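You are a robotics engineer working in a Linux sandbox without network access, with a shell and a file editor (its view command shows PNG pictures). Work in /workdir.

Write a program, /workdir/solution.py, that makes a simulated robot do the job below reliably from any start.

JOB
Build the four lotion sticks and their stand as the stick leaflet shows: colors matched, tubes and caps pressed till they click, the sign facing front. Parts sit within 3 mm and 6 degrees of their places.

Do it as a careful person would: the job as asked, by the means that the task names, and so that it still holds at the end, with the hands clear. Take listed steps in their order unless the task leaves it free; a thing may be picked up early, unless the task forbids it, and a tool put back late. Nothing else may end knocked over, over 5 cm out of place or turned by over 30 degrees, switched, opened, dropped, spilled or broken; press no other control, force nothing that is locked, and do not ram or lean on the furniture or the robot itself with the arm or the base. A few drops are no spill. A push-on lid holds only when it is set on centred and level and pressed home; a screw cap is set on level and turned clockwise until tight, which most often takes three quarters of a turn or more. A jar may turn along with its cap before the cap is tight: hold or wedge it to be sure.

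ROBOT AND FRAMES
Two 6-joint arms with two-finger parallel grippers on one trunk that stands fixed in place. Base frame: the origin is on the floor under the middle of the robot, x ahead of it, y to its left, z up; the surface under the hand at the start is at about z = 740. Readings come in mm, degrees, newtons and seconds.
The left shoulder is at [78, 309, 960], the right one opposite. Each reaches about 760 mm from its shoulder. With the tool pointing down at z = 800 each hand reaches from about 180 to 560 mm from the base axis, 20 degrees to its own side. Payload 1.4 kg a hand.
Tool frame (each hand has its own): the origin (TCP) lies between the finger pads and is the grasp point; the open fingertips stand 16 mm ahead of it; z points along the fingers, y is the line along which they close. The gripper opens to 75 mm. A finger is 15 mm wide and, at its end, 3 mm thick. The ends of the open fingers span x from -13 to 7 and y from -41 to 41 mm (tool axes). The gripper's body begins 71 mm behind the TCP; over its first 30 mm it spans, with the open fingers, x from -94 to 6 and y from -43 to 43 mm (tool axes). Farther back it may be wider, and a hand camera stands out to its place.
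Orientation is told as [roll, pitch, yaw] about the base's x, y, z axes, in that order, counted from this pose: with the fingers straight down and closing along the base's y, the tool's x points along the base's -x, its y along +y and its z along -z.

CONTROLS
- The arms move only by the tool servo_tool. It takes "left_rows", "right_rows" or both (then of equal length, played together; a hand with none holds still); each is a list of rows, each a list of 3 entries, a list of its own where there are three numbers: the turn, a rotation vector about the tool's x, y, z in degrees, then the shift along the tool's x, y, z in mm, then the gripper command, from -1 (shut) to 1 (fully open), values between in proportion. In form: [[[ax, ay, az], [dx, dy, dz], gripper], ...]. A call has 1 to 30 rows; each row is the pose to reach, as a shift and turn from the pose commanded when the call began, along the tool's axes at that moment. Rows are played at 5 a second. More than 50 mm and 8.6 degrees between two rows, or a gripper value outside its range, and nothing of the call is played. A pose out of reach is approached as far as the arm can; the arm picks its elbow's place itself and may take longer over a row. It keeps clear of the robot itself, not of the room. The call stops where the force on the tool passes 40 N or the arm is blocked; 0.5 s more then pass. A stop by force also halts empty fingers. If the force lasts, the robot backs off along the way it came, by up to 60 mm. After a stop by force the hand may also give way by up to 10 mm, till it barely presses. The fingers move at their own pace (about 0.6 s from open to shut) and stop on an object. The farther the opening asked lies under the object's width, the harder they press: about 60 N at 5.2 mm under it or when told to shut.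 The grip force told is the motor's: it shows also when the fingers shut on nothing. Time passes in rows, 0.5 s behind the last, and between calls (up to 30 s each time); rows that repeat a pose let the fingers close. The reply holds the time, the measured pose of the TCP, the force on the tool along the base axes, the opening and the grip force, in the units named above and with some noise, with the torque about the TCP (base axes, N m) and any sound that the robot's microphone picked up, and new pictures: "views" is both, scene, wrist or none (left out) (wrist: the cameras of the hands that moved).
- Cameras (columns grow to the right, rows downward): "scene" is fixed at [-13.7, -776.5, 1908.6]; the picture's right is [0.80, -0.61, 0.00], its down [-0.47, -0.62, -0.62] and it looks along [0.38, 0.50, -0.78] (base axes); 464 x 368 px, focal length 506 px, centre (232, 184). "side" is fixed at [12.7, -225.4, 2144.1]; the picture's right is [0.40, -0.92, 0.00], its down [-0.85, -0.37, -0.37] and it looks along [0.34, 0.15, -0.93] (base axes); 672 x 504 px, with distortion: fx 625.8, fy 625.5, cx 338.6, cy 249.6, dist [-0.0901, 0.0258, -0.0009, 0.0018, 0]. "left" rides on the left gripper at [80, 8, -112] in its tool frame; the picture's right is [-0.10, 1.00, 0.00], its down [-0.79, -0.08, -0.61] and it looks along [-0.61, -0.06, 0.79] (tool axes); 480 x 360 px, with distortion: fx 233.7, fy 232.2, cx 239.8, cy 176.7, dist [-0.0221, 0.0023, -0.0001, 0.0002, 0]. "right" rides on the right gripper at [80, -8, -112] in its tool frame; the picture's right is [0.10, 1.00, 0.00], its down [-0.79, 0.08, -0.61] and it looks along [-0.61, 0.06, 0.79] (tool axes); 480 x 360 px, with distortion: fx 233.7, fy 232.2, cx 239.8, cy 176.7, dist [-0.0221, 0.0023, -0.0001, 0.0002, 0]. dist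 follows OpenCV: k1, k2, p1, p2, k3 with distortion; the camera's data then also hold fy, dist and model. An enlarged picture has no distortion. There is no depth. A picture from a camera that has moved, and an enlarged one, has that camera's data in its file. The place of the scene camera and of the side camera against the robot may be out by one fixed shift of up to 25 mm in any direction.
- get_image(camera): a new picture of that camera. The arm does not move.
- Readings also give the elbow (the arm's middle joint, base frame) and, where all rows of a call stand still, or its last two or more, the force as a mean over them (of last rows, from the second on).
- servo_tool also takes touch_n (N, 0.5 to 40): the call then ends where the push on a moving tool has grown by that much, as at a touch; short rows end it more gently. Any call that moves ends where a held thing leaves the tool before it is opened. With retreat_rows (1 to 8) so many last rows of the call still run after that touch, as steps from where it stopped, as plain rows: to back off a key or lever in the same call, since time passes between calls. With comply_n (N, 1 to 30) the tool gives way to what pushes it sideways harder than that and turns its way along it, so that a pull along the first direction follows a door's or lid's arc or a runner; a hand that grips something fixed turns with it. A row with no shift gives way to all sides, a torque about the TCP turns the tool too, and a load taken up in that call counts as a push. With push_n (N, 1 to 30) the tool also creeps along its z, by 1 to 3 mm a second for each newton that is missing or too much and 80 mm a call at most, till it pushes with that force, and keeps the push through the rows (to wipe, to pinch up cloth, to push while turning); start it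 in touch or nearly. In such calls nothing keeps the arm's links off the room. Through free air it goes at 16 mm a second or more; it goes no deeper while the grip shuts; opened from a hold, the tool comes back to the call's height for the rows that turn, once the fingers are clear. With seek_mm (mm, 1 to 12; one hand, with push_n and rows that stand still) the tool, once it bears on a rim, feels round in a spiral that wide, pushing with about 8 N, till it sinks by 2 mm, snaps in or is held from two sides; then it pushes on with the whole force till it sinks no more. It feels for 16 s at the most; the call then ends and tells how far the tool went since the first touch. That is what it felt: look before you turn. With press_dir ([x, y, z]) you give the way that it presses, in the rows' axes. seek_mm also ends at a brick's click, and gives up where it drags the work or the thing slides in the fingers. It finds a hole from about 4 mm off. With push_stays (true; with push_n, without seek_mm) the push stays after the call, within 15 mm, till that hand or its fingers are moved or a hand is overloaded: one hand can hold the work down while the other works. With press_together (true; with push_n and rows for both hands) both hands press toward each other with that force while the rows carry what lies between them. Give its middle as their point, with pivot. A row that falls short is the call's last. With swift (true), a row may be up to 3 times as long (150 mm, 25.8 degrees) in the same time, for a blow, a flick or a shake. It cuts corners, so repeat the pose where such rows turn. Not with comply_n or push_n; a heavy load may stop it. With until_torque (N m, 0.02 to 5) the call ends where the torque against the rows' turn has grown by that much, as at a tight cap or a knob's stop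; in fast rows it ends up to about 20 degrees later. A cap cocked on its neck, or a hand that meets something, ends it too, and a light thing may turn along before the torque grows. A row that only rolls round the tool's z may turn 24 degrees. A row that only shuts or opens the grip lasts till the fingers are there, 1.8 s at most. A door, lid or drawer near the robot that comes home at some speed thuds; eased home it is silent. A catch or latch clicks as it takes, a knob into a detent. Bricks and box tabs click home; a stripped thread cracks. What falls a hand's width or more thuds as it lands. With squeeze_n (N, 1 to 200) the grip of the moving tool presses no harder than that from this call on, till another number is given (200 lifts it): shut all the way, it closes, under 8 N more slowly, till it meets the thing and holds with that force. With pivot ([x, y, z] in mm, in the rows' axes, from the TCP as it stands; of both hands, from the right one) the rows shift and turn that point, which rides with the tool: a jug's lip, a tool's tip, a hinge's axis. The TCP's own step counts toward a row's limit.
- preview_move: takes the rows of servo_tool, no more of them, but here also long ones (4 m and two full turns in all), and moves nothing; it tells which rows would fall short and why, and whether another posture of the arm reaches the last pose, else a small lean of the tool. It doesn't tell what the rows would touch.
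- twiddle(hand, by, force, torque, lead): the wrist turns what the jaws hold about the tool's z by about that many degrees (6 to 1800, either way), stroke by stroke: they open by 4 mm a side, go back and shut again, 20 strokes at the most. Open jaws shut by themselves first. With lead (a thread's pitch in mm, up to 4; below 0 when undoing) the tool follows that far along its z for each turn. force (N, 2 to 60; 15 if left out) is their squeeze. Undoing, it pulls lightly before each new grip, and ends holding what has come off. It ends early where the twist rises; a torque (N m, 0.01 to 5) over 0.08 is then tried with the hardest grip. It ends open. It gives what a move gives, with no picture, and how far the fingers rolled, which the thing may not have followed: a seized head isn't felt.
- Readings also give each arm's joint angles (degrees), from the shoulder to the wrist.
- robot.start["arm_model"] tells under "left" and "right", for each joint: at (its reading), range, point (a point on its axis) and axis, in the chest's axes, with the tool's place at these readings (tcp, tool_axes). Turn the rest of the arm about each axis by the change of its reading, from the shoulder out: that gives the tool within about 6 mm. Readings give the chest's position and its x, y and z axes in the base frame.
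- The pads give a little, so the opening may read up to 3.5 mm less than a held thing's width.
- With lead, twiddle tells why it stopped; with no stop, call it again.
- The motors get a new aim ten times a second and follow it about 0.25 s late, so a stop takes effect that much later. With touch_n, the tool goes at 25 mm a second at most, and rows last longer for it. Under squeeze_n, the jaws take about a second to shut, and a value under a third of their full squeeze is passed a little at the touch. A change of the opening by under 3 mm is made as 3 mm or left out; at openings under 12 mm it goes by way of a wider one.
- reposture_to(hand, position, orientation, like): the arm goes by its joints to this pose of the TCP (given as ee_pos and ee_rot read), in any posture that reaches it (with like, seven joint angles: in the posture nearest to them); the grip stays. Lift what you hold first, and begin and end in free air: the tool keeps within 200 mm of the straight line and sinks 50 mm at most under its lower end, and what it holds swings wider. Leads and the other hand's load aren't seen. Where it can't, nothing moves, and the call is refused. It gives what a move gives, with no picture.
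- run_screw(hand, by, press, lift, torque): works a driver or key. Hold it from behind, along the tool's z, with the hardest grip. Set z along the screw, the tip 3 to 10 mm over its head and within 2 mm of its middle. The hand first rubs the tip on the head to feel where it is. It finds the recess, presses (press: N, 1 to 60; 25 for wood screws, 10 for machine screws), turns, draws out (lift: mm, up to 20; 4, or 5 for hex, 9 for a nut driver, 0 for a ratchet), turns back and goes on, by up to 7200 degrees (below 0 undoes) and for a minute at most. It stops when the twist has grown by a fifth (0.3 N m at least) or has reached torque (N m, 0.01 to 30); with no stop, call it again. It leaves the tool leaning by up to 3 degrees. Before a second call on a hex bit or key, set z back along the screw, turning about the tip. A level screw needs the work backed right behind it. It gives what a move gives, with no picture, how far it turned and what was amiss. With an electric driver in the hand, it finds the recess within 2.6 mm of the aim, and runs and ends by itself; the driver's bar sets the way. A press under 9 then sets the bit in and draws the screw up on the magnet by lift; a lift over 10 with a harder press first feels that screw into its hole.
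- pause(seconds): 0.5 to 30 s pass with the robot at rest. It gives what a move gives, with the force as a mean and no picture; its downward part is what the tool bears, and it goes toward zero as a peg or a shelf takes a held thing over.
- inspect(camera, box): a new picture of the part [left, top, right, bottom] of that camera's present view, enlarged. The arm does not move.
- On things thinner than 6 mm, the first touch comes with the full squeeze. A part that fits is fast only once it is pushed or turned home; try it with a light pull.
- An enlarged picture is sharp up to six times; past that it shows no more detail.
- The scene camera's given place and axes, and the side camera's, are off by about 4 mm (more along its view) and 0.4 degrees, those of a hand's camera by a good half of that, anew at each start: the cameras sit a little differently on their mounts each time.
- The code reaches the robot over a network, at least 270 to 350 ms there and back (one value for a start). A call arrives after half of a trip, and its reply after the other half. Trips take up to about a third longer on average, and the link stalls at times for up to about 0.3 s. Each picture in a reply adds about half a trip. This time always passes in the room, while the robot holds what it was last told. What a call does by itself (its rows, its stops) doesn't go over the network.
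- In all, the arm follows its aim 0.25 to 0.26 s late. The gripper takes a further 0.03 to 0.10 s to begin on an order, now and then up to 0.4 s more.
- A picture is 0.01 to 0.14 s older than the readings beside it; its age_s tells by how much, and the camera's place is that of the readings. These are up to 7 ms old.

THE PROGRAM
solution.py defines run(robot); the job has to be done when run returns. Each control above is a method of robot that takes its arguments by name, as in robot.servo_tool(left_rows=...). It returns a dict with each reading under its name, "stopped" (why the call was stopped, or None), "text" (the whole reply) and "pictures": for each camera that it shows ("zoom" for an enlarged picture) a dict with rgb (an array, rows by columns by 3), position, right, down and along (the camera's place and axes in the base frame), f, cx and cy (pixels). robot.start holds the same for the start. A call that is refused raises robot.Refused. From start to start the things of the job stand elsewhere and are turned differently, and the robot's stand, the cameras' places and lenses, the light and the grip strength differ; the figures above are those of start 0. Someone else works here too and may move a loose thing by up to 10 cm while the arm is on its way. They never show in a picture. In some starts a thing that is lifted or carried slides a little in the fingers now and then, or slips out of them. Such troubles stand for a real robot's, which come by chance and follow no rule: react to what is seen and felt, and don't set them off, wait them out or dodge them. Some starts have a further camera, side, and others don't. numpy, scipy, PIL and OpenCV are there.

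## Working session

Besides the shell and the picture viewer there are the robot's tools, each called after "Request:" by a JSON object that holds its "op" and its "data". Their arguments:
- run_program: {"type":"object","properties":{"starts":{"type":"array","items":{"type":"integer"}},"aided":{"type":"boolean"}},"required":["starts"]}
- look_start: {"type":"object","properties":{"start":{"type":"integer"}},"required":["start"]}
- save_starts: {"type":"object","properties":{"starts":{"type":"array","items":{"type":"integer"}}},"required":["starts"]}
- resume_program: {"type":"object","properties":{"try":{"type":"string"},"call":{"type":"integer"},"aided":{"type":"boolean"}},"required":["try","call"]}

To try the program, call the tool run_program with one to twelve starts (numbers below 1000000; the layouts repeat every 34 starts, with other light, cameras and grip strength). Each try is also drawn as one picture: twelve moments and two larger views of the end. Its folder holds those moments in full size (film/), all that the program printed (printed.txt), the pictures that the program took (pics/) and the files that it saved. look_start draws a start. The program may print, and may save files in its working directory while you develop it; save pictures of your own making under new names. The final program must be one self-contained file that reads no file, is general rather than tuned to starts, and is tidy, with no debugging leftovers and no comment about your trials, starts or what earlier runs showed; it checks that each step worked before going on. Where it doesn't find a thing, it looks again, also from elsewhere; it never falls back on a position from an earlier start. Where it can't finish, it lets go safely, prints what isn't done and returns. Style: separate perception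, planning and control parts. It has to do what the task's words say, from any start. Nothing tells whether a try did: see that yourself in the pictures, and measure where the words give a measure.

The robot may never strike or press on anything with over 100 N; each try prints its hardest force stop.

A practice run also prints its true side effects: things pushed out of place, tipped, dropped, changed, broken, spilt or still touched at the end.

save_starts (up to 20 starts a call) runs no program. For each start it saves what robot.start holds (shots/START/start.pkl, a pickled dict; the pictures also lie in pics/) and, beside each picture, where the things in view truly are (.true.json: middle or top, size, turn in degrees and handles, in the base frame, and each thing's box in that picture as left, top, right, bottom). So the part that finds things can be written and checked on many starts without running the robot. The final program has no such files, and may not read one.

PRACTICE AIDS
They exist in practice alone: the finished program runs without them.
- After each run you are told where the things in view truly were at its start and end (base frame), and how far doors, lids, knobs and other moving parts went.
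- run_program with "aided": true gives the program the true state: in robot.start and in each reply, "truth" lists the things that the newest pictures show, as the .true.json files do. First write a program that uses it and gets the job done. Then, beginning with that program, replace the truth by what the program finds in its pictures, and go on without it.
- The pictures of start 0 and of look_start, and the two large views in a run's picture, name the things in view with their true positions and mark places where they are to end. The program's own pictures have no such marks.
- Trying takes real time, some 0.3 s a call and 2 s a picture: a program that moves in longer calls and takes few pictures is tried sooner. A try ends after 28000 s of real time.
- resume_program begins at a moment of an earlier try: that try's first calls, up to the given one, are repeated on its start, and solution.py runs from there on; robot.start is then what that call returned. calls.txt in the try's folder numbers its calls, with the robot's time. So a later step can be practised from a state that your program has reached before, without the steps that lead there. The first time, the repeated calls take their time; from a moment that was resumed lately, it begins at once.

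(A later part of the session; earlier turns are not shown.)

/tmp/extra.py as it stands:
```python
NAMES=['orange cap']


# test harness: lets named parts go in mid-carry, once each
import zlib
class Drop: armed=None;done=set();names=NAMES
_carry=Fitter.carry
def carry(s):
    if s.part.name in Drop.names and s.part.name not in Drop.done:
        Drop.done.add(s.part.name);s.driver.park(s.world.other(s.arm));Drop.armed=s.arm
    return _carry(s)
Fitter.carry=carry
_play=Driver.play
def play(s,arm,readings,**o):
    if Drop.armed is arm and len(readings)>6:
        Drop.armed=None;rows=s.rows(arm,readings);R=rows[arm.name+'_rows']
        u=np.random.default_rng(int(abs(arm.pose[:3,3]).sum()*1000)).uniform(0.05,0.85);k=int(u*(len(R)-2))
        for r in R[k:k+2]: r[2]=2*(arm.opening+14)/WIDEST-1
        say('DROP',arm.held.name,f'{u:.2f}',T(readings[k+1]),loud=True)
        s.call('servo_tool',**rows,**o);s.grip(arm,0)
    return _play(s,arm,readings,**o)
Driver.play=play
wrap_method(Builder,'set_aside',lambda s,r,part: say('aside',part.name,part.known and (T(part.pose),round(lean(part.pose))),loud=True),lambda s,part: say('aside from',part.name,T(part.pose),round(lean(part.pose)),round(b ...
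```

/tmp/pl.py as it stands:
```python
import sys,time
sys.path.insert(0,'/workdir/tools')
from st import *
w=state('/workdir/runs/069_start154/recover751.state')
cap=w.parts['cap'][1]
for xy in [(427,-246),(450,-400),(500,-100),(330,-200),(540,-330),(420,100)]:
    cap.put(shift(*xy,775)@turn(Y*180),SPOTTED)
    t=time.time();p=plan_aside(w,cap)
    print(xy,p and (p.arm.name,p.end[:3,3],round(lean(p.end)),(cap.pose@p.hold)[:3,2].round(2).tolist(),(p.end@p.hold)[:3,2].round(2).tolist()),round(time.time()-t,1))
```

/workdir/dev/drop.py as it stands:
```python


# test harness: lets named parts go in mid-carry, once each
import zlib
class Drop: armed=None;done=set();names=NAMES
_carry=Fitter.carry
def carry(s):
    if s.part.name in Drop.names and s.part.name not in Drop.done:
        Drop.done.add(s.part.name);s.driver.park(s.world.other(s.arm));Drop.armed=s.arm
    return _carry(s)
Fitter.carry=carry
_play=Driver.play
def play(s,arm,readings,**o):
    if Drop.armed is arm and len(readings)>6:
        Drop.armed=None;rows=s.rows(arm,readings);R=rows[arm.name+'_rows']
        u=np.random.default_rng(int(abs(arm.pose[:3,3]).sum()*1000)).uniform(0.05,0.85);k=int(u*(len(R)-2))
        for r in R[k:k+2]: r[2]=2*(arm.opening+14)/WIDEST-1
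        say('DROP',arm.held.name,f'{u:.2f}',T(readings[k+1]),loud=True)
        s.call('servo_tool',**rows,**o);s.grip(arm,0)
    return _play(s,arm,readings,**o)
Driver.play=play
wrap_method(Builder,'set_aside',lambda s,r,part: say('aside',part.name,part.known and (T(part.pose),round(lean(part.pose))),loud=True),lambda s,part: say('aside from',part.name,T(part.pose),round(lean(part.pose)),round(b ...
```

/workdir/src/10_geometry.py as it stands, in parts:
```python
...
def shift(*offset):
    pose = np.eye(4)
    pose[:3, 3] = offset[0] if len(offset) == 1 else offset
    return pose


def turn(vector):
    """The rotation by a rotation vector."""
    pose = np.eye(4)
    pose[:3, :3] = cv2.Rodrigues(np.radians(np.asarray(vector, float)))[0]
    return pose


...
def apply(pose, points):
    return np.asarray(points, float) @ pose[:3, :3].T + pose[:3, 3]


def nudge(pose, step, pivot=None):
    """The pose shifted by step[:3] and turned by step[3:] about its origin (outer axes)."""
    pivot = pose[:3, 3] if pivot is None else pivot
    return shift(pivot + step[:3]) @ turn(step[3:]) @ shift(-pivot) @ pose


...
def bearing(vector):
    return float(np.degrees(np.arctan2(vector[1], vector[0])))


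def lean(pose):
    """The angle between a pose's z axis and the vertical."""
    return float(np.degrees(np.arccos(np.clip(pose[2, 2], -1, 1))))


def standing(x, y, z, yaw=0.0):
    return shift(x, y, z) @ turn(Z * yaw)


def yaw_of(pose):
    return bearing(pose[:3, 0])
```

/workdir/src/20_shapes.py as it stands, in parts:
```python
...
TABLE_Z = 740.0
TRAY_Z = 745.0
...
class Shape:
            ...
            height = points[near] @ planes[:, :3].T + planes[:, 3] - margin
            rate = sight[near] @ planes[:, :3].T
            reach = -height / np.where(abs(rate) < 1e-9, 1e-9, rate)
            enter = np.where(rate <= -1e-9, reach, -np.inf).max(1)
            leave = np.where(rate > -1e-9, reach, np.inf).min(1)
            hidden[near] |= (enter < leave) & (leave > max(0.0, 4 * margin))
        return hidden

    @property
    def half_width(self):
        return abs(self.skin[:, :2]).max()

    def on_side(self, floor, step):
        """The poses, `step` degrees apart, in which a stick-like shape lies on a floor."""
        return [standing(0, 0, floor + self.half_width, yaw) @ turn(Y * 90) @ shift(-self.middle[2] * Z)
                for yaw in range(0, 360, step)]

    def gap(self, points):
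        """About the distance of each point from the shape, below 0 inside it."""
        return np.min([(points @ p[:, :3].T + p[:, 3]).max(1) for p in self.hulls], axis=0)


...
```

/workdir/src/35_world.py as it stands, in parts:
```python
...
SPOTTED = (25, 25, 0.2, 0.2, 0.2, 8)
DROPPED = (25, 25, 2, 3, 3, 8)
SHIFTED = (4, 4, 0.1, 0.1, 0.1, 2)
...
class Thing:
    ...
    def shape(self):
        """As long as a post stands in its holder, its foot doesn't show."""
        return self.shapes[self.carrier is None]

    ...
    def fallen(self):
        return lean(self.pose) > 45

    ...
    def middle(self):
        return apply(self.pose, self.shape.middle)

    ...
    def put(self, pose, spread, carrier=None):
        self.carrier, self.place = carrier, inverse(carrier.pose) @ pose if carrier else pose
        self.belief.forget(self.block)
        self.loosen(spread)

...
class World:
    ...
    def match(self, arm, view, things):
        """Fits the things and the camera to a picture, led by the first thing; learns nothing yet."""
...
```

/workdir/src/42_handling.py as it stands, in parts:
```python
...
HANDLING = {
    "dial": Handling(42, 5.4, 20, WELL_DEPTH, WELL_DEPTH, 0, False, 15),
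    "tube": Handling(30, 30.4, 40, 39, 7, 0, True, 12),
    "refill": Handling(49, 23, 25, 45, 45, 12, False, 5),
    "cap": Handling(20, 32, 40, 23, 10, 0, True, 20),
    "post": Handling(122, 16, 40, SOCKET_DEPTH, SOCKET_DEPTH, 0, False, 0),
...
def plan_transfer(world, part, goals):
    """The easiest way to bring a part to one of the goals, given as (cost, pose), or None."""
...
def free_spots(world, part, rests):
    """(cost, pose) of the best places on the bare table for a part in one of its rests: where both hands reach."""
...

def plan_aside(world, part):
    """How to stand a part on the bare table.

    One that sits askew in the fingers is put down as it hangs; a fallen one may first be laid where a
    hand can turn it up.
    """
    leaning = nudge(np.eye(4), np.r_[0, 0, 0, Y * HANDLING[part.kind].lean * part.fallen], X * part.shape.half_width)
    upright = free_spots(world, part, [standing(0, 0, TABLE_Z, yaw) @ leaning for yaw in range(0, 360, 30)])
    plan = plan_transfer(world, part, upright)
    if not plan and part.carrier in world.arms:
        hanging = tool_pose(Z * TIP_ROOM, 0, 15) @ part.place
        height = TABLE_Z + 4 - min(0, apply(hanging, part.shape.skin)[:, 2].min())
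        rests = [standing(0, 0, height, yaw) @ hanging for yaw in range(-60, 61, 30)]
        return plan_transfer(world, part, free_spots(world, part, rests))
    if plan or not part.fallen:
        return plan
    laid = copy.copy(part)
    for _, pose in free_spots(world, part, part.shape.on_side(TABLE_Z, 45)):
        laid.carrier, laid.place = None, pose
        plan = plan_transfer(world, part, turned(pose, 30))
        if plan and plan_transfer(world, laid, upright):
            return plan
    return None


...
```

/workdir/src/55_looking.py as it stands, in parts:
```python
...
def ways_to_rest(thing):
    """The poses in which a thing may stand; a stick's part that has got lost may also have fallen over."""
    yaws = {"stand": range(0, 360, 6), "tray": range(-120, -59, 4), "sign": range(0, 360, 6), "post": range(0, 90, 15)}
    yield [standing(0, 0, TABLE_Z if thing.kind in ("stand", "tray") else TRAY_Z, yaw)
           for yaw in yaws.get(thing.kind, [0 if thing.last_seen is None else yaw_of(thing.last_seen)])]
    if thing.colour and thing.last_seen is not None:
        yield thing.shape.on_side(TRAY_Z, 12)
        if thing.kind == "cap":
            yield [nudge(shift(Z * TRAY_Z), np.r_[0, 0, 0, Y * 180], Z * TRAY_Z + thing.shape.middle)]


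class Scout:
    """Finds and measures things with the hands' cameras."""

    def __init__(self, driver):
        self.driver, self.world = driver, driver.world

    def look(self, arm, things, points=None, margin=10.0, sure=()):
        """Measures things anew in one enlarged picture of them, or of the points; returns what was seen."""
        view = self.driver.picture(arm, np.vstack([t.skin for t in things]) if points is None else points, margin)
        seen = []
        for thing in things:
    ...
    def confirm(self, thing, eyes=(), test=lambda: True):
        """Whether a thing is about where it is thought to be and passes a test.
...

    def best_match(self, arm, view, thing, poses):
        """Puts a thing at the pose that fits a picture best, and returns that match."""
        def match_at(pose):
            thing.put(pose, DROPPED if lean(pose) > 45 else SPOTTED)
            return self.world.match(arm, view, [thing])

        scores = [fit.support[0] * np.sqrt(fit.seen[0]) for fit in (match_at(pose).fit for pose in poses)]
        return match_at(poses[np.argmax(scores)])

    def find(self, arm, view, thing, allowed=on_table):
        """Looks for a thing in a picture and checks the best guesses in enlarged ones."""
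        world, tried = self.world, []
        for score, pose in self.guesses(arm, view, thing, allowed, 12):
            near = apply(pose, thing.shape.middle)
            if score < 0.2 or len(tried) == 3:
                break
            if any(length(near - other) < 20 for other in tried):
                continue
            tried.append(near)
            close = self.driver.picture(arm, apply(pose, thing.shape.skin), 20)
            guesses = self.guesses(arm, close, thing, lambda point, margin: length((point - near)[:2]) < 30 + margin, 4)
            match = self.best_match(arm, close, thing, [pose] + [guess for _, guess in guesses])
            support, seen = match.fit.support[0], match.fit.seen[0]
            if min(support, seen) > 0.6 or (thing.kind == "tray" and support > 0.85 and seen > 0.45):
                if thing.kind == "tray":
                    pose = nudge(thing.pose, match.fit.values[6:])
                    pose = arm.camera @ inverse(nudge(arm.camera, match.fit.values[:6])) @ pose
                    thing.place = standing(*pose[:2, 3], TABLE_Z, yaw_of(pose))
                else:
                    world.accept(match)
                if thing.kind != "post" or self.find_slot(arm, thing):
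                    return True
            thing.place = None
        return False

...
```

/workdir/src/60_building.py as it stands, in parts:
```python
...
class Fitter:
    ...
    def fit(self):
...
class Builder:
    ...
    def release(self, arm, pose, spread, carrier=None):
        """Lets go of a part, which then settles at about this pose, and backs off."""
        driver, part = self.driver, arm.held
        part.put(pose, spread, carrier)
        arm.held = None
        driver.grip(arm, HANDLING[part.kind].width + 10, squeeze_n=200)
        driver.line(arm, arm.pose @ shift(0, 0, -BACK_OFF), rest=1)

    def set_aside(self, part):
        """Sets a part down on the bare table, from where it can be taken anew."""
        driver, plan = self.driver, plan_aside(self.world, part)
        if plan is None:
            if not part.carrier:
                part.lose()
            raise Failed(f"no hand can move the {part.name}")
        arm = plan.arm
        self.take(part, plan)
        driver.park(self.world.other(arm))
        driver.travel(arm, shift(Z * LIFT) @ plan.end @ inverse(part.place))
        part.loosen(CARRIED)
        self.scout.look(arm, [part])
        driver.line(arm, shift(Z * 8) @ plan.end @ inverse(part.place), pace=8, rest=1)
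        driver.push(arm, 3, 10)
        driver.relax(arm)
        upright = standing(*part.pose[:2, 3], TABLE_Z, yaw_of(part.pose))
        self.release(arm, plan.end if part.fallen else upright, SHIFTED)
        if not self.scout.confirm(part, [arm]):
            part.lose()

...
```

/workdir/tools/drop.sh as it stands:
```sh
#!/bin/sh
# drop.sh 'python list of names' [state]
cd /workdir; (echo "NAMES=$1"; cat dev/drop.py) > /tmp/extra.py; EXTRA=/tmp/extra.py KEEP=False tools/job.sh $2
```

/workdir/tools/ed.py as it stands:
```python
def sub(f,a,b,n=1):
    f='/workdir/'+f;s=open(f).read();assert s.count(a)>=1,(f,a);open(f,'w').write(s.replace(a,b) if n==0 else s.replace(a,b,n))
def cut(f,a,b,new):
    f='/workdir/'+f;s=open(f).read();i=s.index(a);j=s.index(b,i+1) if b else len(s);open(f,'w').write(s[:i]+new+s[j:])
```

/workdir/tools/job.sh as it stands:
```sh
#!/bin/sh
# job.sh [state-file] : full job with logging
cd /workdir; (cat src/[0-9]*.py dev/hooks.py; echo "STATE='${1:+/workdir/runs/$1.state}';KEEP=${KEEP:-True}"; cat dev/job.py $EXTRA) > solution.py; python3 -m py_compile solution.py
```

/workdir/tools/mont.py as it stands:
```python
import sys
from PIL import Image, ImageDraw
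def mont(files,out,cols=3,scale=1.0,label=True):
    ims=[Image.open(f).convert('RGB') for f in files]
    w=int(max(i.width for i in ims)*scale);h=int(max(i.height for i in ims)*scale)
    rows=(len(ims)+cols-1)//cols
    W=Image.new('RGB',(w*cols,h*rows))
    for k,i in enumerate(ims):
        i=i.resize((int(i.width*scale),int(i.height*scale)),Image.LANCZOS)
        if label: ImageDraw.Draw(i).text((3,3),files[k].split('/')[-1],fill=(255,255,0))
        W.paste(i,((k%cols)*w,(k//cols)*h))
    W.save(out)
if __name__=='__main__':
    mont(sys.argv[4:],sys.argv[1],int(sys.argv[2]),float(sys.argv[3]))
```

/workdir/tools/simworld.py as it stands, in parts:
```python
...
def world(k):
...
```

```bash
cd /workdir; sed -n 1,26p runs/070_start154/dev.txt | cut -c1-170; echo ...; grep -n "DROP" runs/070_start154/dev.txt; awk '/DROP orange/{f=1} f' runs/070_start154/dev.txt | sed -n 1,60p | cut -c1-170
```

```text
[751 0s] LOCATE green cap [[  0.5  -0.9   0.  282.7]
 [  0.9   0.5   0.   23.6]
 [ -0.    0.    1.  865.9]
 [  0.    0.    0.    1. ]]
[752 0s]   fit1 Sta:0.85 gDia:0.18 pDia:0.55 pTub:0.64 (5) seen 0.41 [ 0.4  0.   0.9 -0.1 -0.  -0. ] [ 0.1 -0.5 -0.4 -0.   0.   0. ]
[752 0s]   fit2 Sta:0.85 pDia:0.55 pTub:0.64 pCap:0.62 (4) seen 0.41 [ 0.4 -0.   0.9 -0.1 -0.  -0. ] [ 0.1 -0.5 -0.4 -0.   0.   0. ]
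[752 0s] find green cap False  
[754 1217s]   R n=11 [   8.5 -378.9   37.3] err [-0.8 -1.4  1. ] at [ 289.2 -351.5 1001. ] F [ 2.7 -0.6  1.5] w 15.0 0.1 
[756 1220s]   L n=10 [ -32.6 -318.3  -67.3] err [-0.8  1.5  0.1] at [254.4  13.  934. ] F [-2.5  3.1 -0.4] w 75.0 0.1 
[757 1220s]   fit3 Sta:0.95 gDia:0.31 oDia:0.38 gTub:0.62 (8) seen 0.70 [ 0.1 -0.   0.3  0.1  0.1 -0.2] [ 0.1  0.  -0.1 -0.  -0.   0. ]
[757 1220s]   fit4 Sta:0.94 gTub:0.63 oTub:0.67 pDia:0.57 (5) seen 0.70 [ 0.1  0.   0.3  0.1  0.1 -0.2] [ 0.2  0.  -0.1 -0.  -0.   0. ]
[758 1220s]   fit5 gCap:0.65 (1) seen 0.93 [-0.2  0.1  0.1 -0.  -0.   0. ] [ 0.3 -1.1 -1.4 -0.1 -0.2 -4.4]
[758 1220s]   fit6 gCap:0.85 (1) seen 1.00 [ 0.1 -0.1 -0.   0.   0.   0. ] [-1.8  1.   1.  -0.6 -0.1 -0. ]
[758 1220s]   fit7 gCap:0.88 (1) seen 1.00 [-0.1 -0.2 -0.3  0.  -0.   0. ] [-1.1  0.3  0.3  0.1  0.4 -0. ]
[758 1220s]   fit8 gCap:0.65 (1) seen 0.93 [-0.2  0.3  0.1 -0.  -0.  -0. ] [ 2.3 -0.6 -1.4 -0.2 -0.2  7.4]
[758 1220s]   fit9 gCap:0.65 (1) seen 0.93 [-0.2  0.1  0.1 -0.  -0.   0. ] [ 2.4 -3.3 -1.4 -0.1 -0.2 -4.4]
[758 1220s]   fit10 gCap:0.53 (1) seen 1.00 [ 0.4 -0.4 -0.1  0.1  0.1  0. ] [-4.   4.3  2.9 -0.7  0.6  0.7]
[758 1220s]   fit11 gCap:0.53 (1) seen 1.00 [ 0.3 -0.3 -0.1  0.1  0.1  0. ] [-2.9  3.8  2.6 -0.3  0.2  2.3]
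[758 1220s]   fit12 gCap:0.88 (1) seen 1.00 [-0.1 -0.2 -0.3  0.  -0.   0. ] [-1.1  0.3  0.3  0.1  0.4 -0. ]
[758 1220s] find green cap True [ 427.1 -246.6  745. ] 0
[758 1220s] ===== green cap right tilt 15 headings 60 60
[760 1227s]   L n=10 [ 32.3 316.   67.1] err [2.  0.4 0.7] at [ 292.   350.5 1000.9] F [ 2.5 -0.6  1.3] w 75.0 0.1 
[762 1231s]   R n=10 [ 131.4   91.8 -184.5] err [-1.   0.5  0.7] at [ 418.7 -259.3  814.5] F [ 1.2  0.9 -0.2] w 54.0 0.1 
[763 1231s]   fit13 gCap:0.85 oCap:0.79 (2) seen 0.79 [ 0.5  0.2 -1.2 -0.  -0.2  0. ] [-0.3  0.6  0.4  0.   0.2 -0. ]
[764 1233s]   R n=3 [  3.    5.3 -21.7] err [0.7 0.3 1.4] at [ 423.1 -253.5  793.1] F [-0.2  0.   0.5] w 54.0 0.1 
[765 1233s]   fit14 gCap:0.83 oCap:0.81 (2) seen 0.78 [ 0.7 -0.9 -0.1  0.1 -0.1  0. ] [-0.1 -0.3  0.2 -0.2  0.1  0.1]
...
221:[890 1420s] DROP orange cap 0.61 [ 356.  -124.2  886. ]
[890 1420s] DROP orange cap 0.61 [ 356.  -124.2  886. ]
[890 1420s] TROUBLE the orange cap isn't in the fingers ['place', 'g', 'assemble', 'fit', 'come', 'carry', 'carry', 'travel', 'follow', 'play', 'call', 'call']
[891 1426s]   R n=2 [0. 0. 0.] squeeze_n=200 err [0.  0.2 0.3] at [281.3 -37.9 892.1] F [-0.1 -0.2 -1. ] w 15.0 0.0 
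[892 1429s]   R n=8 [ 0.1  0.1 69.9] err [-0.2 -0.4 -0.9] at [281.1 -38.4 961.2] F [ 0.6 -0.2 -1.6] w 15.0 0.1 
[892 1429s] SAVED recover892 after call 892
[892 1429s] LOCATE orange cap [[  0.7  -0.7   0.  282.6]
 [  0.7   0.7  -0.  -36.5]
 [ -0.    0.    1.  866.8]
 [  0.    0.    0.    1. ]]
[893 1429s]   fit105 Sta:0.79 gDia:0.16 oDia:0.35 oTub:0.63 (8) seen 0.60 [ 0.5  0.1 -0.7 -0.  -0.1  0. ] [-0.1 -0.1  0.3  0.   0.  -0. ]
[893 1429s]   fit106 Sta:0.79 oTub:0.63 pTub:0.57 (3) seen 0.61 [ 0.4  0.1 -0.7 -0.  -0.1  0. ] [-0.1 -0.1  0.3  0.   0.  -0. ]
[894 1429s]   fit107 oCap:0.67 (1) seen 0.53 [ 0.1 -0.1 -0.3  0.  -0.   0. ] [-2.7 -0.4  1.4  3.8  5.2 -0.4]
[894 1429s]   fit108 oCap:0.67 (1) seen 0.53 [ 0.  -0.1 -0.3  0.  -0.   0. ] [-2.1  0.1  1.4  3.8  5.2 -0.5]
[894 1429s]   fit109 oCap:0.48 (1) seen 0.52 [-0.2  0.1  0.1 -0.  -0.  -0. ] [ 2.3 -1.1 -0.5  3.8  5.2 -0.4]
[894 1429s]   fit110 oCap:0.68 (1) seen 0.52 [-0.1  0.1 -0.3  0.  -0.  -0. ] [-0.2  2.3  1.4  4.3  4.6 11.4]
[894 1429s]   fit111 oCap:0.49 (1) seen 0.52 [ 0.2 -0.2 -0.4  0.  -0.   0. ] [-4.5 -2.2  1.7  2.8  5.5 -8.7]
[894 1429s]   fit112 oCap:0.23 (1) seen 0.43 [ 0. -0. -0.  0.  0.  0.] [ 0.3  0.2  0.  -0.  -0.  -0. ]
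[894 1429s]   fit113 oCap:0.20 (1) seen 0.46 [ 0.  0. -0.  0.  0. -0.] [ 1.8 -2.8  0.1 -0.1 -0.6 -0. ]
[894 1429s]   fit114 oCap:0.68 (1) seen 0.52 [-0.1  0.1 -0.3  0.  -0.  -0. ] [-0.2  2.3  1.4  4.3  4.6 11.4]
[894 1429s] find orange cap False  
[896 1436s]   R n=10 [ -4.   -7.6 -72.5] err [-0.  -0.4  2.1] at [277.9 -46.5 891.5] F [ 0.3 -1.3  1.2] w 75.0 0.0 
[897 1436s]   fit115 Sta:0.72 gDia:0.13 oDia:0.61 oTub:0.68 (8) seen 0.44 [ 0.7 -0.   0.1 -0.  -0.1 -0.2] [-0.1  0.  -0.   0.   0.   0. ]
[897 1436s]   fit116 Sta:0.72 oDia:0.61 oTub:0.68 (3) seen 0.44 [ 0.7 -0.   0.1 -0.  -0.1 -0.2] [-0.1  0.  -0.   0.   0.   0. ]
[898 1436s]   fit117 oCap:0.24 (1) seen 0.82 [ 0.  0.  0. -0.  0.  0.] [ 0.5  0.7  0.   0.  -0.  -0. ]
[898 1436s]   fit118 oCap:0.28 (1) seen 0.79 [ 0. -0. -0. -0. -0. -0.] [-3.5  2.7  0.  -0.   0.   3.1]
[898 1436s]   fit119 oCap:0.26 (1) seen 0.82 [-0.  0. -0.  0. -0. -0.] [-2.2  1.2  0.  -0.1  0.1  3.1]
[898 1436s]   fit120 oCap:0.24 (1) seen 0.82 [ 0. -0.  0. -0.  0.  0.] [-2.5  2.6  0.   0.  -0.  -0. ]
[898 1436s]   fit121 oCap:0.23 (1) seen 0.83 [ 0.1 -0.   0.  -0.  -0.   0. ] [-3.   2.5  0.   0.1  0.1 -2.7]
[898 1436s]   fit122 oCap:0.23 (1) seen 0.80 [ 0.1 -0.1 -0.   0.  -0.   0. ] [-1.8  2.2  0.  -0.7 -0.1 -4.7]
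[898 1436s]   fit123 oCap:0.18 (1) seen 0.79 [ 0.1 -0.   0.   0.   0.   0. ] [-2.7  2.7 -0.1 -0.4 -0.6  0. ]
[898 1436s]   fit124 oCap:0.28 (1) seen 0.79 [ 0. -0. -0. -0. -0. -0.] [-3.5  2.7  0.  -0.   0.   3.1]
[898 1436s] find orange cap False  
[900 1444s]   R n=16 [  13.3 -310.7  107.4] err [ 1.8  1.1 -2.1] at [ 290.9 -349.   998.1] F [ 1.4 -0.3 -0.2] w 75.0 0.0 
[902 1448s]   L n=11 [ -29.6 -374.3  -67.9] err [ 0.4 -1.2  0. ] at [254.8 -47.7 934.6] F [-1.9  3.8 -1.4] w 75.0 0.1 
[903 1448s]   fit125 Sta:0.95 gDia:0.12 oDia:0.39 oTub:0.68 (8) seen 0.72 [ 0.7 -0.4  0.2  0.2  0.1 -0.1] [ 0. -0. -0. -0. -0.  0.]
[903 1448s]   fit126 Sta:0.95 oTub:0.68 pTub:0.64 (3) seen 0.73 [ 0.6 -0.4  0.2  0.2  0.1 -0.1] [-0. -0. -0. -0. -0.  0.]
[904 1448s]   fit127 oCap:0.70 (1) seen 0.82 [ 0.3 -0.3 -0.1  0.1  0.   0. ] [-2.2 -0.8  1.6 -4.  -3.5 -2.6]
[904 1448s]   fit128 oCap:0.71 (1) seen 0.82 [ 0.3 -0.3 -0.1  0.1  0.   0. ] [-1.4  0.2  1.6 -4.  -3.5 -2.6]
[904 1448s]   fit129 oCap:0.71 (1) seen 0.82 [ 0.2 -0.1 -0.1  0.1  0.  -0. ] [-1.4  1.   1.6 -4.5 -3.1  9.2]
[904 1448s]   fit130 oCap:0.43 (1) seen 0.82 [ 0.1 -0.1 -0.   0.   0.   0. ] [-1.3 -0.   0.4 -2.6 -2.3 -2. ]
[904 1448s]   fit131 oCap:0.69 (1) seen 0.83 [ 0.3 -0.4 -0.1  0.   0.   0.1] [ -3.1  -2.4   1.3  -3.3  -3.6 -14.4]
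[904 1448s]   fit132 oCap:0.30 (1) seen 0.77 [-0.3  0.3  0.2 -0.1 -0.  -0. ] [-0.5 -1.9 -0.4  0.  -0.   0. ]
[904 1448s]   fit133 oCap:0.24 (1) seen 0.77 [-0.1  0.2  0.1 -0.  -0.  -0. ] [ 0.2 -2.8 -1.4  3.  -1.5 -0. ]
[904 1448s]   fit134 oCap:0.71 (1) seen 0.82 [ 0.2 -0.1 -0.1  0.1  0.  -0. ] [-1.4  1.   1.6 -4.5 -3.1  9.2]
[904 1448s] find orange cap True [ 406.2 -190.2  762.4] 95
[904 1448s] aside from orange cap [ 406.2 -190.2  762.4] 95 129
[904 1448s] ASIDE orange cap
[904 1448s] ===== orange cap right tilt 95 headings 129 0
[906 1456s]   L n=11 [ 29.6 375.2  66.3] err [-0.3  2.3  0.9] at [ 289.3  352.7 1001.4] F [2.1 0.5 0.7] w 75.0 0.0 
[908 1461s]   R n=19 [ 103.1  175.7 -185.9] err [-0.5 -1.7  0.3] at [ 394.2 -178.1  811.9] F [0.1 0.9 0.9] w 54.0 0.0 
[909 1461s]   fit135 oCap:0.16 (1) seen 1.00 [ 1.2  1.8 -0.   0.1 -0.1 -0. ] [-0.4 -0.6  0.2 -0.2  0.   0.2]
[909 1461s]   fit136 oCap:0.13 (1) seen 1.00 [ 0.9 -0.5 -0.1 -0.  -0.1 -0. ] [-8.3  5.1  0.7 -0.3 -0.1  1.2]
[909 1461s] TROUBLE the orange cap isn't where it was ['place', 'g', 'g', 'set_aside', 'g', 'take', 'approach']
[910 1464s]   R n=8 [ 0.   0.  69.8] err [ 0.1 -0.4 -2.7] at [ 394.2 -178.5  879.2] F [-0.4  0.2 -1.2] w 54.0 0.1 
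[910 1464s] SAVED recover910 after call 910
[910 1464s] LOCATE orange cap [[   0.1   -0.8   -0.6  406.2]
 [  -0.1   -0.6    0.8 -190.2]
 [  -1.     0.    -0.1  762.4]
 [   0.     0.     0.     1. ]]
[911 1464s]   fit137 Sta:0.94 gDia:0.24 oDia:0.52 oTub:0.69 (8) seen 0.29 [ 0.3  1.   0.5  0.2 -0.  -0.1] [ 0.  -0.2  0.1  0.   0.  -0. ]
```

```bash
cd /workdir && F=runs/070_start154/fit; python3 tools/mont.py /tmp/m.png 3 1.0 $F/0006.jpg $F/0007.jpg $F/0110.jpg $F/0134.jpg $F/0135.jpg $F/0117.jpg
```

```text
(no output)
```

View /tmp/m.png

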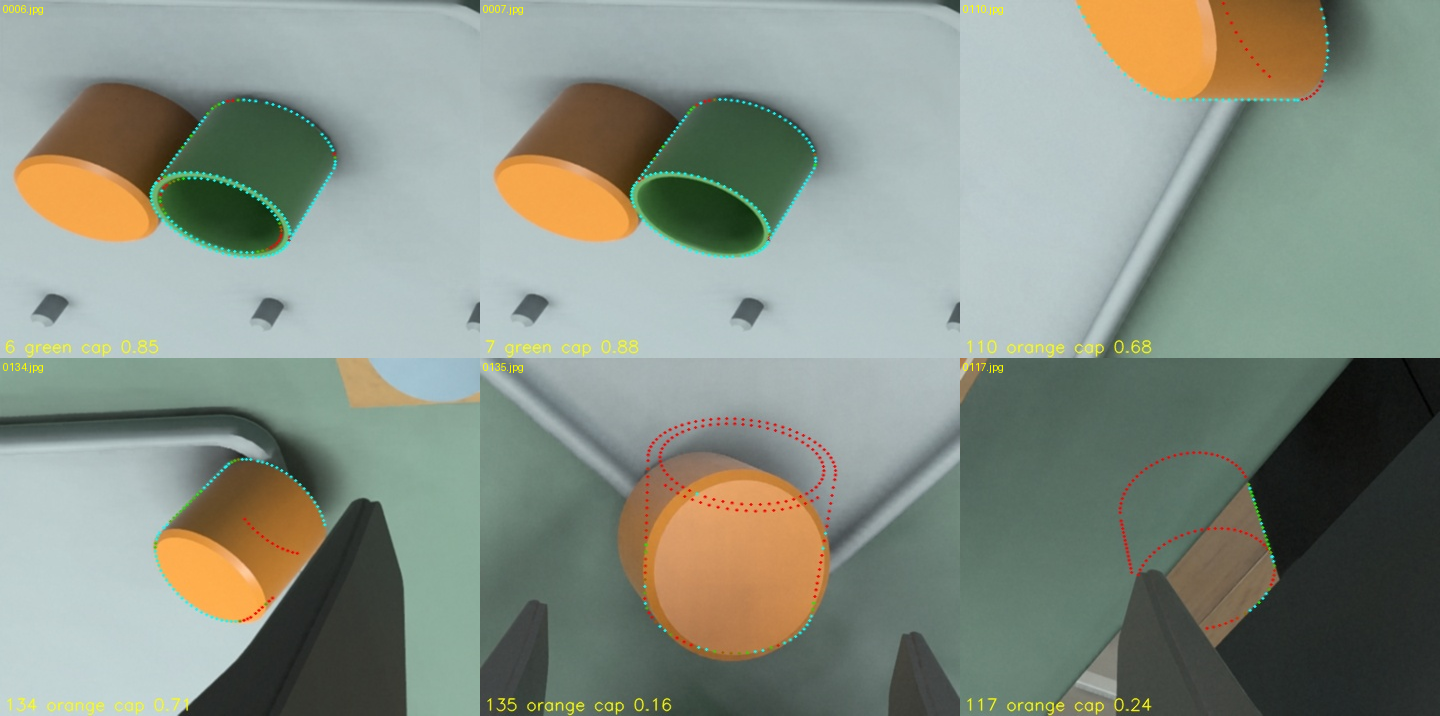

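```bash
cd /workdir && python3 - <<'E'
import sys;sys.path.insert(0,'/workdir/tools')
from ed import *
cut('src/20_shapes.py','    @property\n    def half_width','    def gap(self','''    def tipped(self, angle, floor, step):
        """The poses, `step` degrees apart, in which the shape touches a floor when it is tipped by an angle."""
        pose = turn(Y * angle) @ shift(-self.middle)
        height = floor - apply(pose, self.skin)[:, 2].min()
        return [standing(0, 0, height, yaw) @ pose for yaw in range(0, 360, step)]

''')
cut('src/55_looking.py','        yield thing.shape.on_side','\n\nclass Scout','''        yield thing.shape.tipped(15, TRAY_Z, 45)
        yield thing.shape.tipped(90, TRAY_Z, 12)
        if thing.kind == "cap":
            yield thing.shape.tipped(180, TRAY_Z, 360)
''')
sub('src/55_looking.py','may also have fallen over."""','may also lean or have fallen."""')
cut('src/55_looking.py','    def best_match','    def find(','''    def best_match(self, arm, view, thing, poses):
        """Puts a thing at the pose that fits a picture best, and returns that match.

        Leaning and lying are less likely than standing; a cap on its head has one more rim to fit.
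        """
        def match_at(pose):
            thing.put(pose, DROPPED if lean(pose) > 1 else SPOTTED)
            return self.world.match(arm, view, [thing])

        scores = [fit.support[0] * np.sqrt(fit.seen[0]) for fit in (match_at(pose).fit for pose in poses)]
        weights = np.interp([lean(pose) for pose in poses], (0, 15, 90, 180), (1, 0.88, 0.88, 1.15))
        return match_at(poses[np.argmax(scores * weights)])

''')
sub('src/35_world.py','DROPPED = (25, 25, 2, 3, 3, 8)','DROPPED = (25, 25, 3, 5, 5, 8)')
cut('src/42_handling.py','    leaning = nudge(np.eye(4)','    plan = plan_transfer(world, part, upright)','''    upright = free_spots(world, part, part.shape.tipped(HANDLING[part.kind].lean * part.fallen, TABLE_Z, 30))
''')
sub('src/42_handling.py','part.shape.on_side(TABLE_Z, 45)','part.shape.tipped(90, TABLE_Z, 45)')
E
grep -n "half_width\|on_side" src/*.py; awk 'length>120{print FILENAME": "FNR}' src/*.py; python3 /tmp/pl.py 2>&1 | grep -v "^(450"; tools/drop.sh "['orange cap']" 069_start154/recover751
```

```text
(427, -246) ('right', array([470. , -29.3, 756. ]), 90, [0.0, 0.64, -0.77], [-0.0, 0.77, -0.64]) 1.9
(500, -100) ('right', array([470. , -29.3, 756. ]), 90, [0.56, -0.32, -0.77], [0.0, 0.77, -0.64]) 1.9
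(330, -200) ('left', array([470. ,  -0.7, 756. ]), 90, [0.64, -0.0, -0.77], [-0.0, -0.77, -0.64]) 4.3
(540, -330) ('right', array([470. , -29.3, 756. ]), 90, [0.32, -0.56, -0.77], [-0.0, 0.77, -0.64]) 1.8
(420, 100) ('right', array([470. , -29.3, 756. ]), 90, [-0.32, 0.56, -0.77], [0.0, 0.77, -0.64]) 2.3
```

Request:
{"op": "resume_program", "data": {"try": "069_start154", "call": 756}}

```text
start 154: the program ran to its end; ended at 1816 s after 367 calls; force stops 0; side effects: none; picture: runs/071_start154/film.png
truly, at the start (base frame, mm): counter stand middle [513.0, -12.0, 755.0], turned 98.0 degrees; purple twist dial middle [462.0, 332.0, 772.0], turned -100.0 degrees; purple balm refill middle [490.0, -419.0, 774.0], turned -90.0 degrees; green twist dial middle [485.0, 462.0, 772.0], turned -100.0 degrees; green balm refill middle [490.0, -287.0, 774.0], turned -90.0 degrees; orange twist dial middle [450.0, 267.0, 772.0], turned -100.0 degrees; orange balm refill middle [490.0, -353.0, 774.0], turned -90.0 degrees; blue twist dial middle [473.0, 397.0, 772.0], turned -100.0 degrees; blue balm refill middle [490.0, -221.0, 774.0], turned -90.0 degrees; slotted post middle [644.0, 383.0, 820.0], turned -100.0 degrees; slotted post middle [626.0, 285.0, 820.0], turned -100.0 degrees; wooden sign middle [585.0, -320.0, 775.0], turned -90.0 degrees; purple tube middle [547.0, 384.0, 771.0], turned -100.0 degrees; purple cap middle [415.0, -221.0, 760.0], turned -90.0 degrees; green tube middle [523.0, 254.0, 771.0], turned -100.0 degrees; green cap middle [415.0, -353.0, 760.0], turned -90.0 degrees
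truly, at the end (base frame, mm): counter stand middle [289.0, -13.0, 755.0], turned -90.0 degrees; purple twist dial middle [279.0, 74.0, 790.0], turned -145.0 degrees; green twist dial middle [278.0, 16.0, 790.0], turned -148.0 degrees; green balm refill middle [278.0, 17.0, 817.0], turned -26.0 degrees; orange twist dial middle [278.0, -41.0, 790.0], turned -163.0 degrees; orange balm refill middle [277.0, -41.0, 817.0], turned -46.0 degrees; blue twist dial middle [278.0, -100.0, 790.0], turned -173.0 degrees; blue balm refill middle [278.0, -100.0, 817.0], turned -74.0 degrees; slotted post middle [644.0, 383.0, 820.0], turned -100.0 degrees; slotted post middle [626.0, 285.0, 820.0], turned -100.0 degrees; wooden sign middle [585.0, -320.0, 775.0], turned -90.0 degrees; purple tube middle [279.0, 74.0, 807.0], turned -90.0 degrees; purple cap middle [279.0, 74.0, 838.0], turned -44.0 degrees; green tube middle [278.0, 16.0, 807.0], turned -92.0 degrees; green cap middle [409.0, -84.0, 756.0], turned -90.0 degrees; orange tube middle [278.0, -41.0, 807.0], turned -91.0 degrees
[758 1220s] aside from green cap [ 426.4 -245.8  774.5] 179 -80
[788 1279s] aside green cap (array([470.1, -29.2, 756. ]), 90)
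[788 1279s] aside from green cap [470.1 -29.2 756. ] 90 90
[813 1320s] aside green cap (array([397.1, -75.6, 756. ]), 90)
[813 1320s] aside from green cap [397.1 -75.6 756. ] 90 0
[834 1352s] aside green cap (array([469.9, -29.5, 756. ]), 90)
[834 1352s] aside from green cap [469.9 -29.5 756. ] 90 90
[855 1387s] aside green cap (array([396.7, -74. , 756. ]), 90)
[855 1387s] aside from green cap [396.7 -74.  756. ] 90 0
[876 1420s] aside green cap (array([469.9, -29.2, 756. ]), 90)
[889 1438s] DROP orange cap 0.05 [ 413.5 -288.3  870.4]
the orange cap isn't in the fingers
[1005 1632s] aside from green cap [470.1 -29.1 756. ] 90 90
[1029 1674s] aside green cap (array([397., -74., 756.]), 90)
[1029 1674s] aside from green cap [397. -74. 756.] 90 0
[1050 1706s] aside green cap (array([469. , -29.8, 756. ]), 90)
[1050 1706s] aside from green cap [469.  -29.8 756. ] 90 90
[1071 1741s] aside green cap (array([396.5, -74.9, 756. ]), 90)
[1071 1741s] aside from green cap [396.5 -74.9 756. ] 90 0
[1094 1777s] aside green cap (array([470.1, -31. , 756. ]), 90)
[1094 1777s] aside from green cap [470.1 -31.  756. ] 90 90
[1115 1812s] aside green cap (array([397., -76., 756.]), 90)
Not done: green cap, first post, second post, sign
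1117 calls 1816s cpu 80
```

```bash
cd /workdir && python3 - <<'E'
import sys;sys.path.insert(0,'/workdir/tools')
from ed import *
cut('src/60_building.py','        upright = standing(*part.pose[:2, 3]','        if not self.scout.confirm(part, [arm])','''        self.release(arm, settled(part), SHIFTED)
''')
sub('src/42_handling.py','def plan_aside(world, part):','''def settled(part):
    """The pose in which a part comes to rest when it is let go on the bare table."""
    if not part.fallen:
        return standing(*part.pose[:2, 3], TABLE_Z, yaw_of(part.pose))
    return standing(*part.middle[:2], 0, bearing(part.pose[:3, 2])) @ part.shape.tipped(90, TABLE_Z, 360)[0]


def plan_aside(world, part):''')
E
awk 'length>120{print FILENAME": "FNR}' src/*.py; tools/drop.sh "['orange cap']" 069_start154/recover751
```

```text
(no output)
```

Request:
{"op": "resume_program", "data": {"try": "069_start154", "call": 756}}

```text
start 154: the program ran to its end; ended at 1918 s after 427 calls; force stops 0; side effects: none; picture: runs/072_start154/film.png
truly, at the start (base frame, mm): counter stand middle [513.0, -12.0, 755.0], turned 98.0 degrees; purple twist dial middle [462.0, 332.0, 772.0], turned -100.0 degrees; purple balm refill middle [490.0, -419.0, 774.0], turned -90.0 degrees; green twist dial middle [485.0, 462.0, 772.0], turned -100.0 degrees; green balm refill middle [490.0, -287.0, 774.0], turned -90.0 degrees; orange twist dial middle [450.0, 267.0, 772.0], turned -100.0 degrees; orange balm refill middle [490.0, -353.0, 774.0], turned -90.0 degrees; blue twist dial middle [473.0, 397.0, 772.0], turned -100.0 degrees; blue balm refill middle [490.0, -221.0, 774.0], turned -90.0 degrees; slotted post middle [644.0, 383.0, 820.0], turned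 -100.0 degrees; slotted post middle [626.0, 285.0, 820.0], turned -100.0 degrees; wooden sign middle [585.0, -320.0, 775.0], turned -90.0 degrees; purple tube middle [547.0, 384.0, 771.0], turned -100.0 degrees; purple cap middle [415.0, -221.0, 760.0], turned -90.0 degrees; green tube middle [523.0, 254.0, 771.0], turned -100.0 degrees; green cap middle [415.0, -353.0, 760.0], turned -90.0 degrees
truly, at the end (base frame, mm): counter stand middle [289.0, -13.0, 755.0], turned -90.0 degrees; purple twist dial middle [279.0, 74.0, 790.0], turned -145.0 degrees; green twist dial middle [278.0, 16.0, 790.0], turned -147.0 degrees; orange twist dial middle [278.0, -41.0, 790.0], turned -164.0 degrees; orange balm refill middle [277.0, -41.0, 817.0], turned -46.0 degrees; blue twist dial middle [278.0, -100.0, 790.0], turned -173.0 degrees; blue balm refill middle [278.0, -100.0, 817.0], turned -74.0 degrees; slotted post middle [325.0, -113.0, 826.0], turned 90.0 degrees; slotted post middle [325.0, 88.0, 826.0], turned -90.0 degrees; wooden sign middle [324.0, -13.0, 881.0], turned -90.0 degrees; purple tube middle [279.0, 74.0, 807.0], turned -90.0 degrees; purple cap middle [279.0, 74.0, 838.0], turned -44.0 degrees; green tube middle [278.0, 16.0, 807.0], turned -91.0 degrees; green cap middle [278.0, 16.0, 838.0], turned -88.0 degrees; orange tube middle [278.0, -41.0, 807.0], turned -91.0 degrees; orange cap middle [278.0, -41.0, 838.0], turned -43.0 degrees
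[758 1221s] aside from green cap [ 426.2 -245.7  774.8] 179 -72
[790 1282s] aside green cap (array([468.6, -27.8, 756. ]), 90)
[790 1282s] aside from green cap [468.6 -27.8 756. ] 90 90
[817 1329s] aside green cap (array([406.5,  55.3, 740. ]), 0)
[882 1438s] DROP orange cap 0.28 [ 396.4 -206.1  882.8]
the orange cap isn't in the fingers
All parts are in place.
1177 calls 1918s cpu 128
```

```bash
cd /workdir && cp -r src bak/src_072 && tools/drop.sh "['blue dial','purple tube','orange tube','green refill','purple cap','blue cap']"
```

```text
(no output)
```

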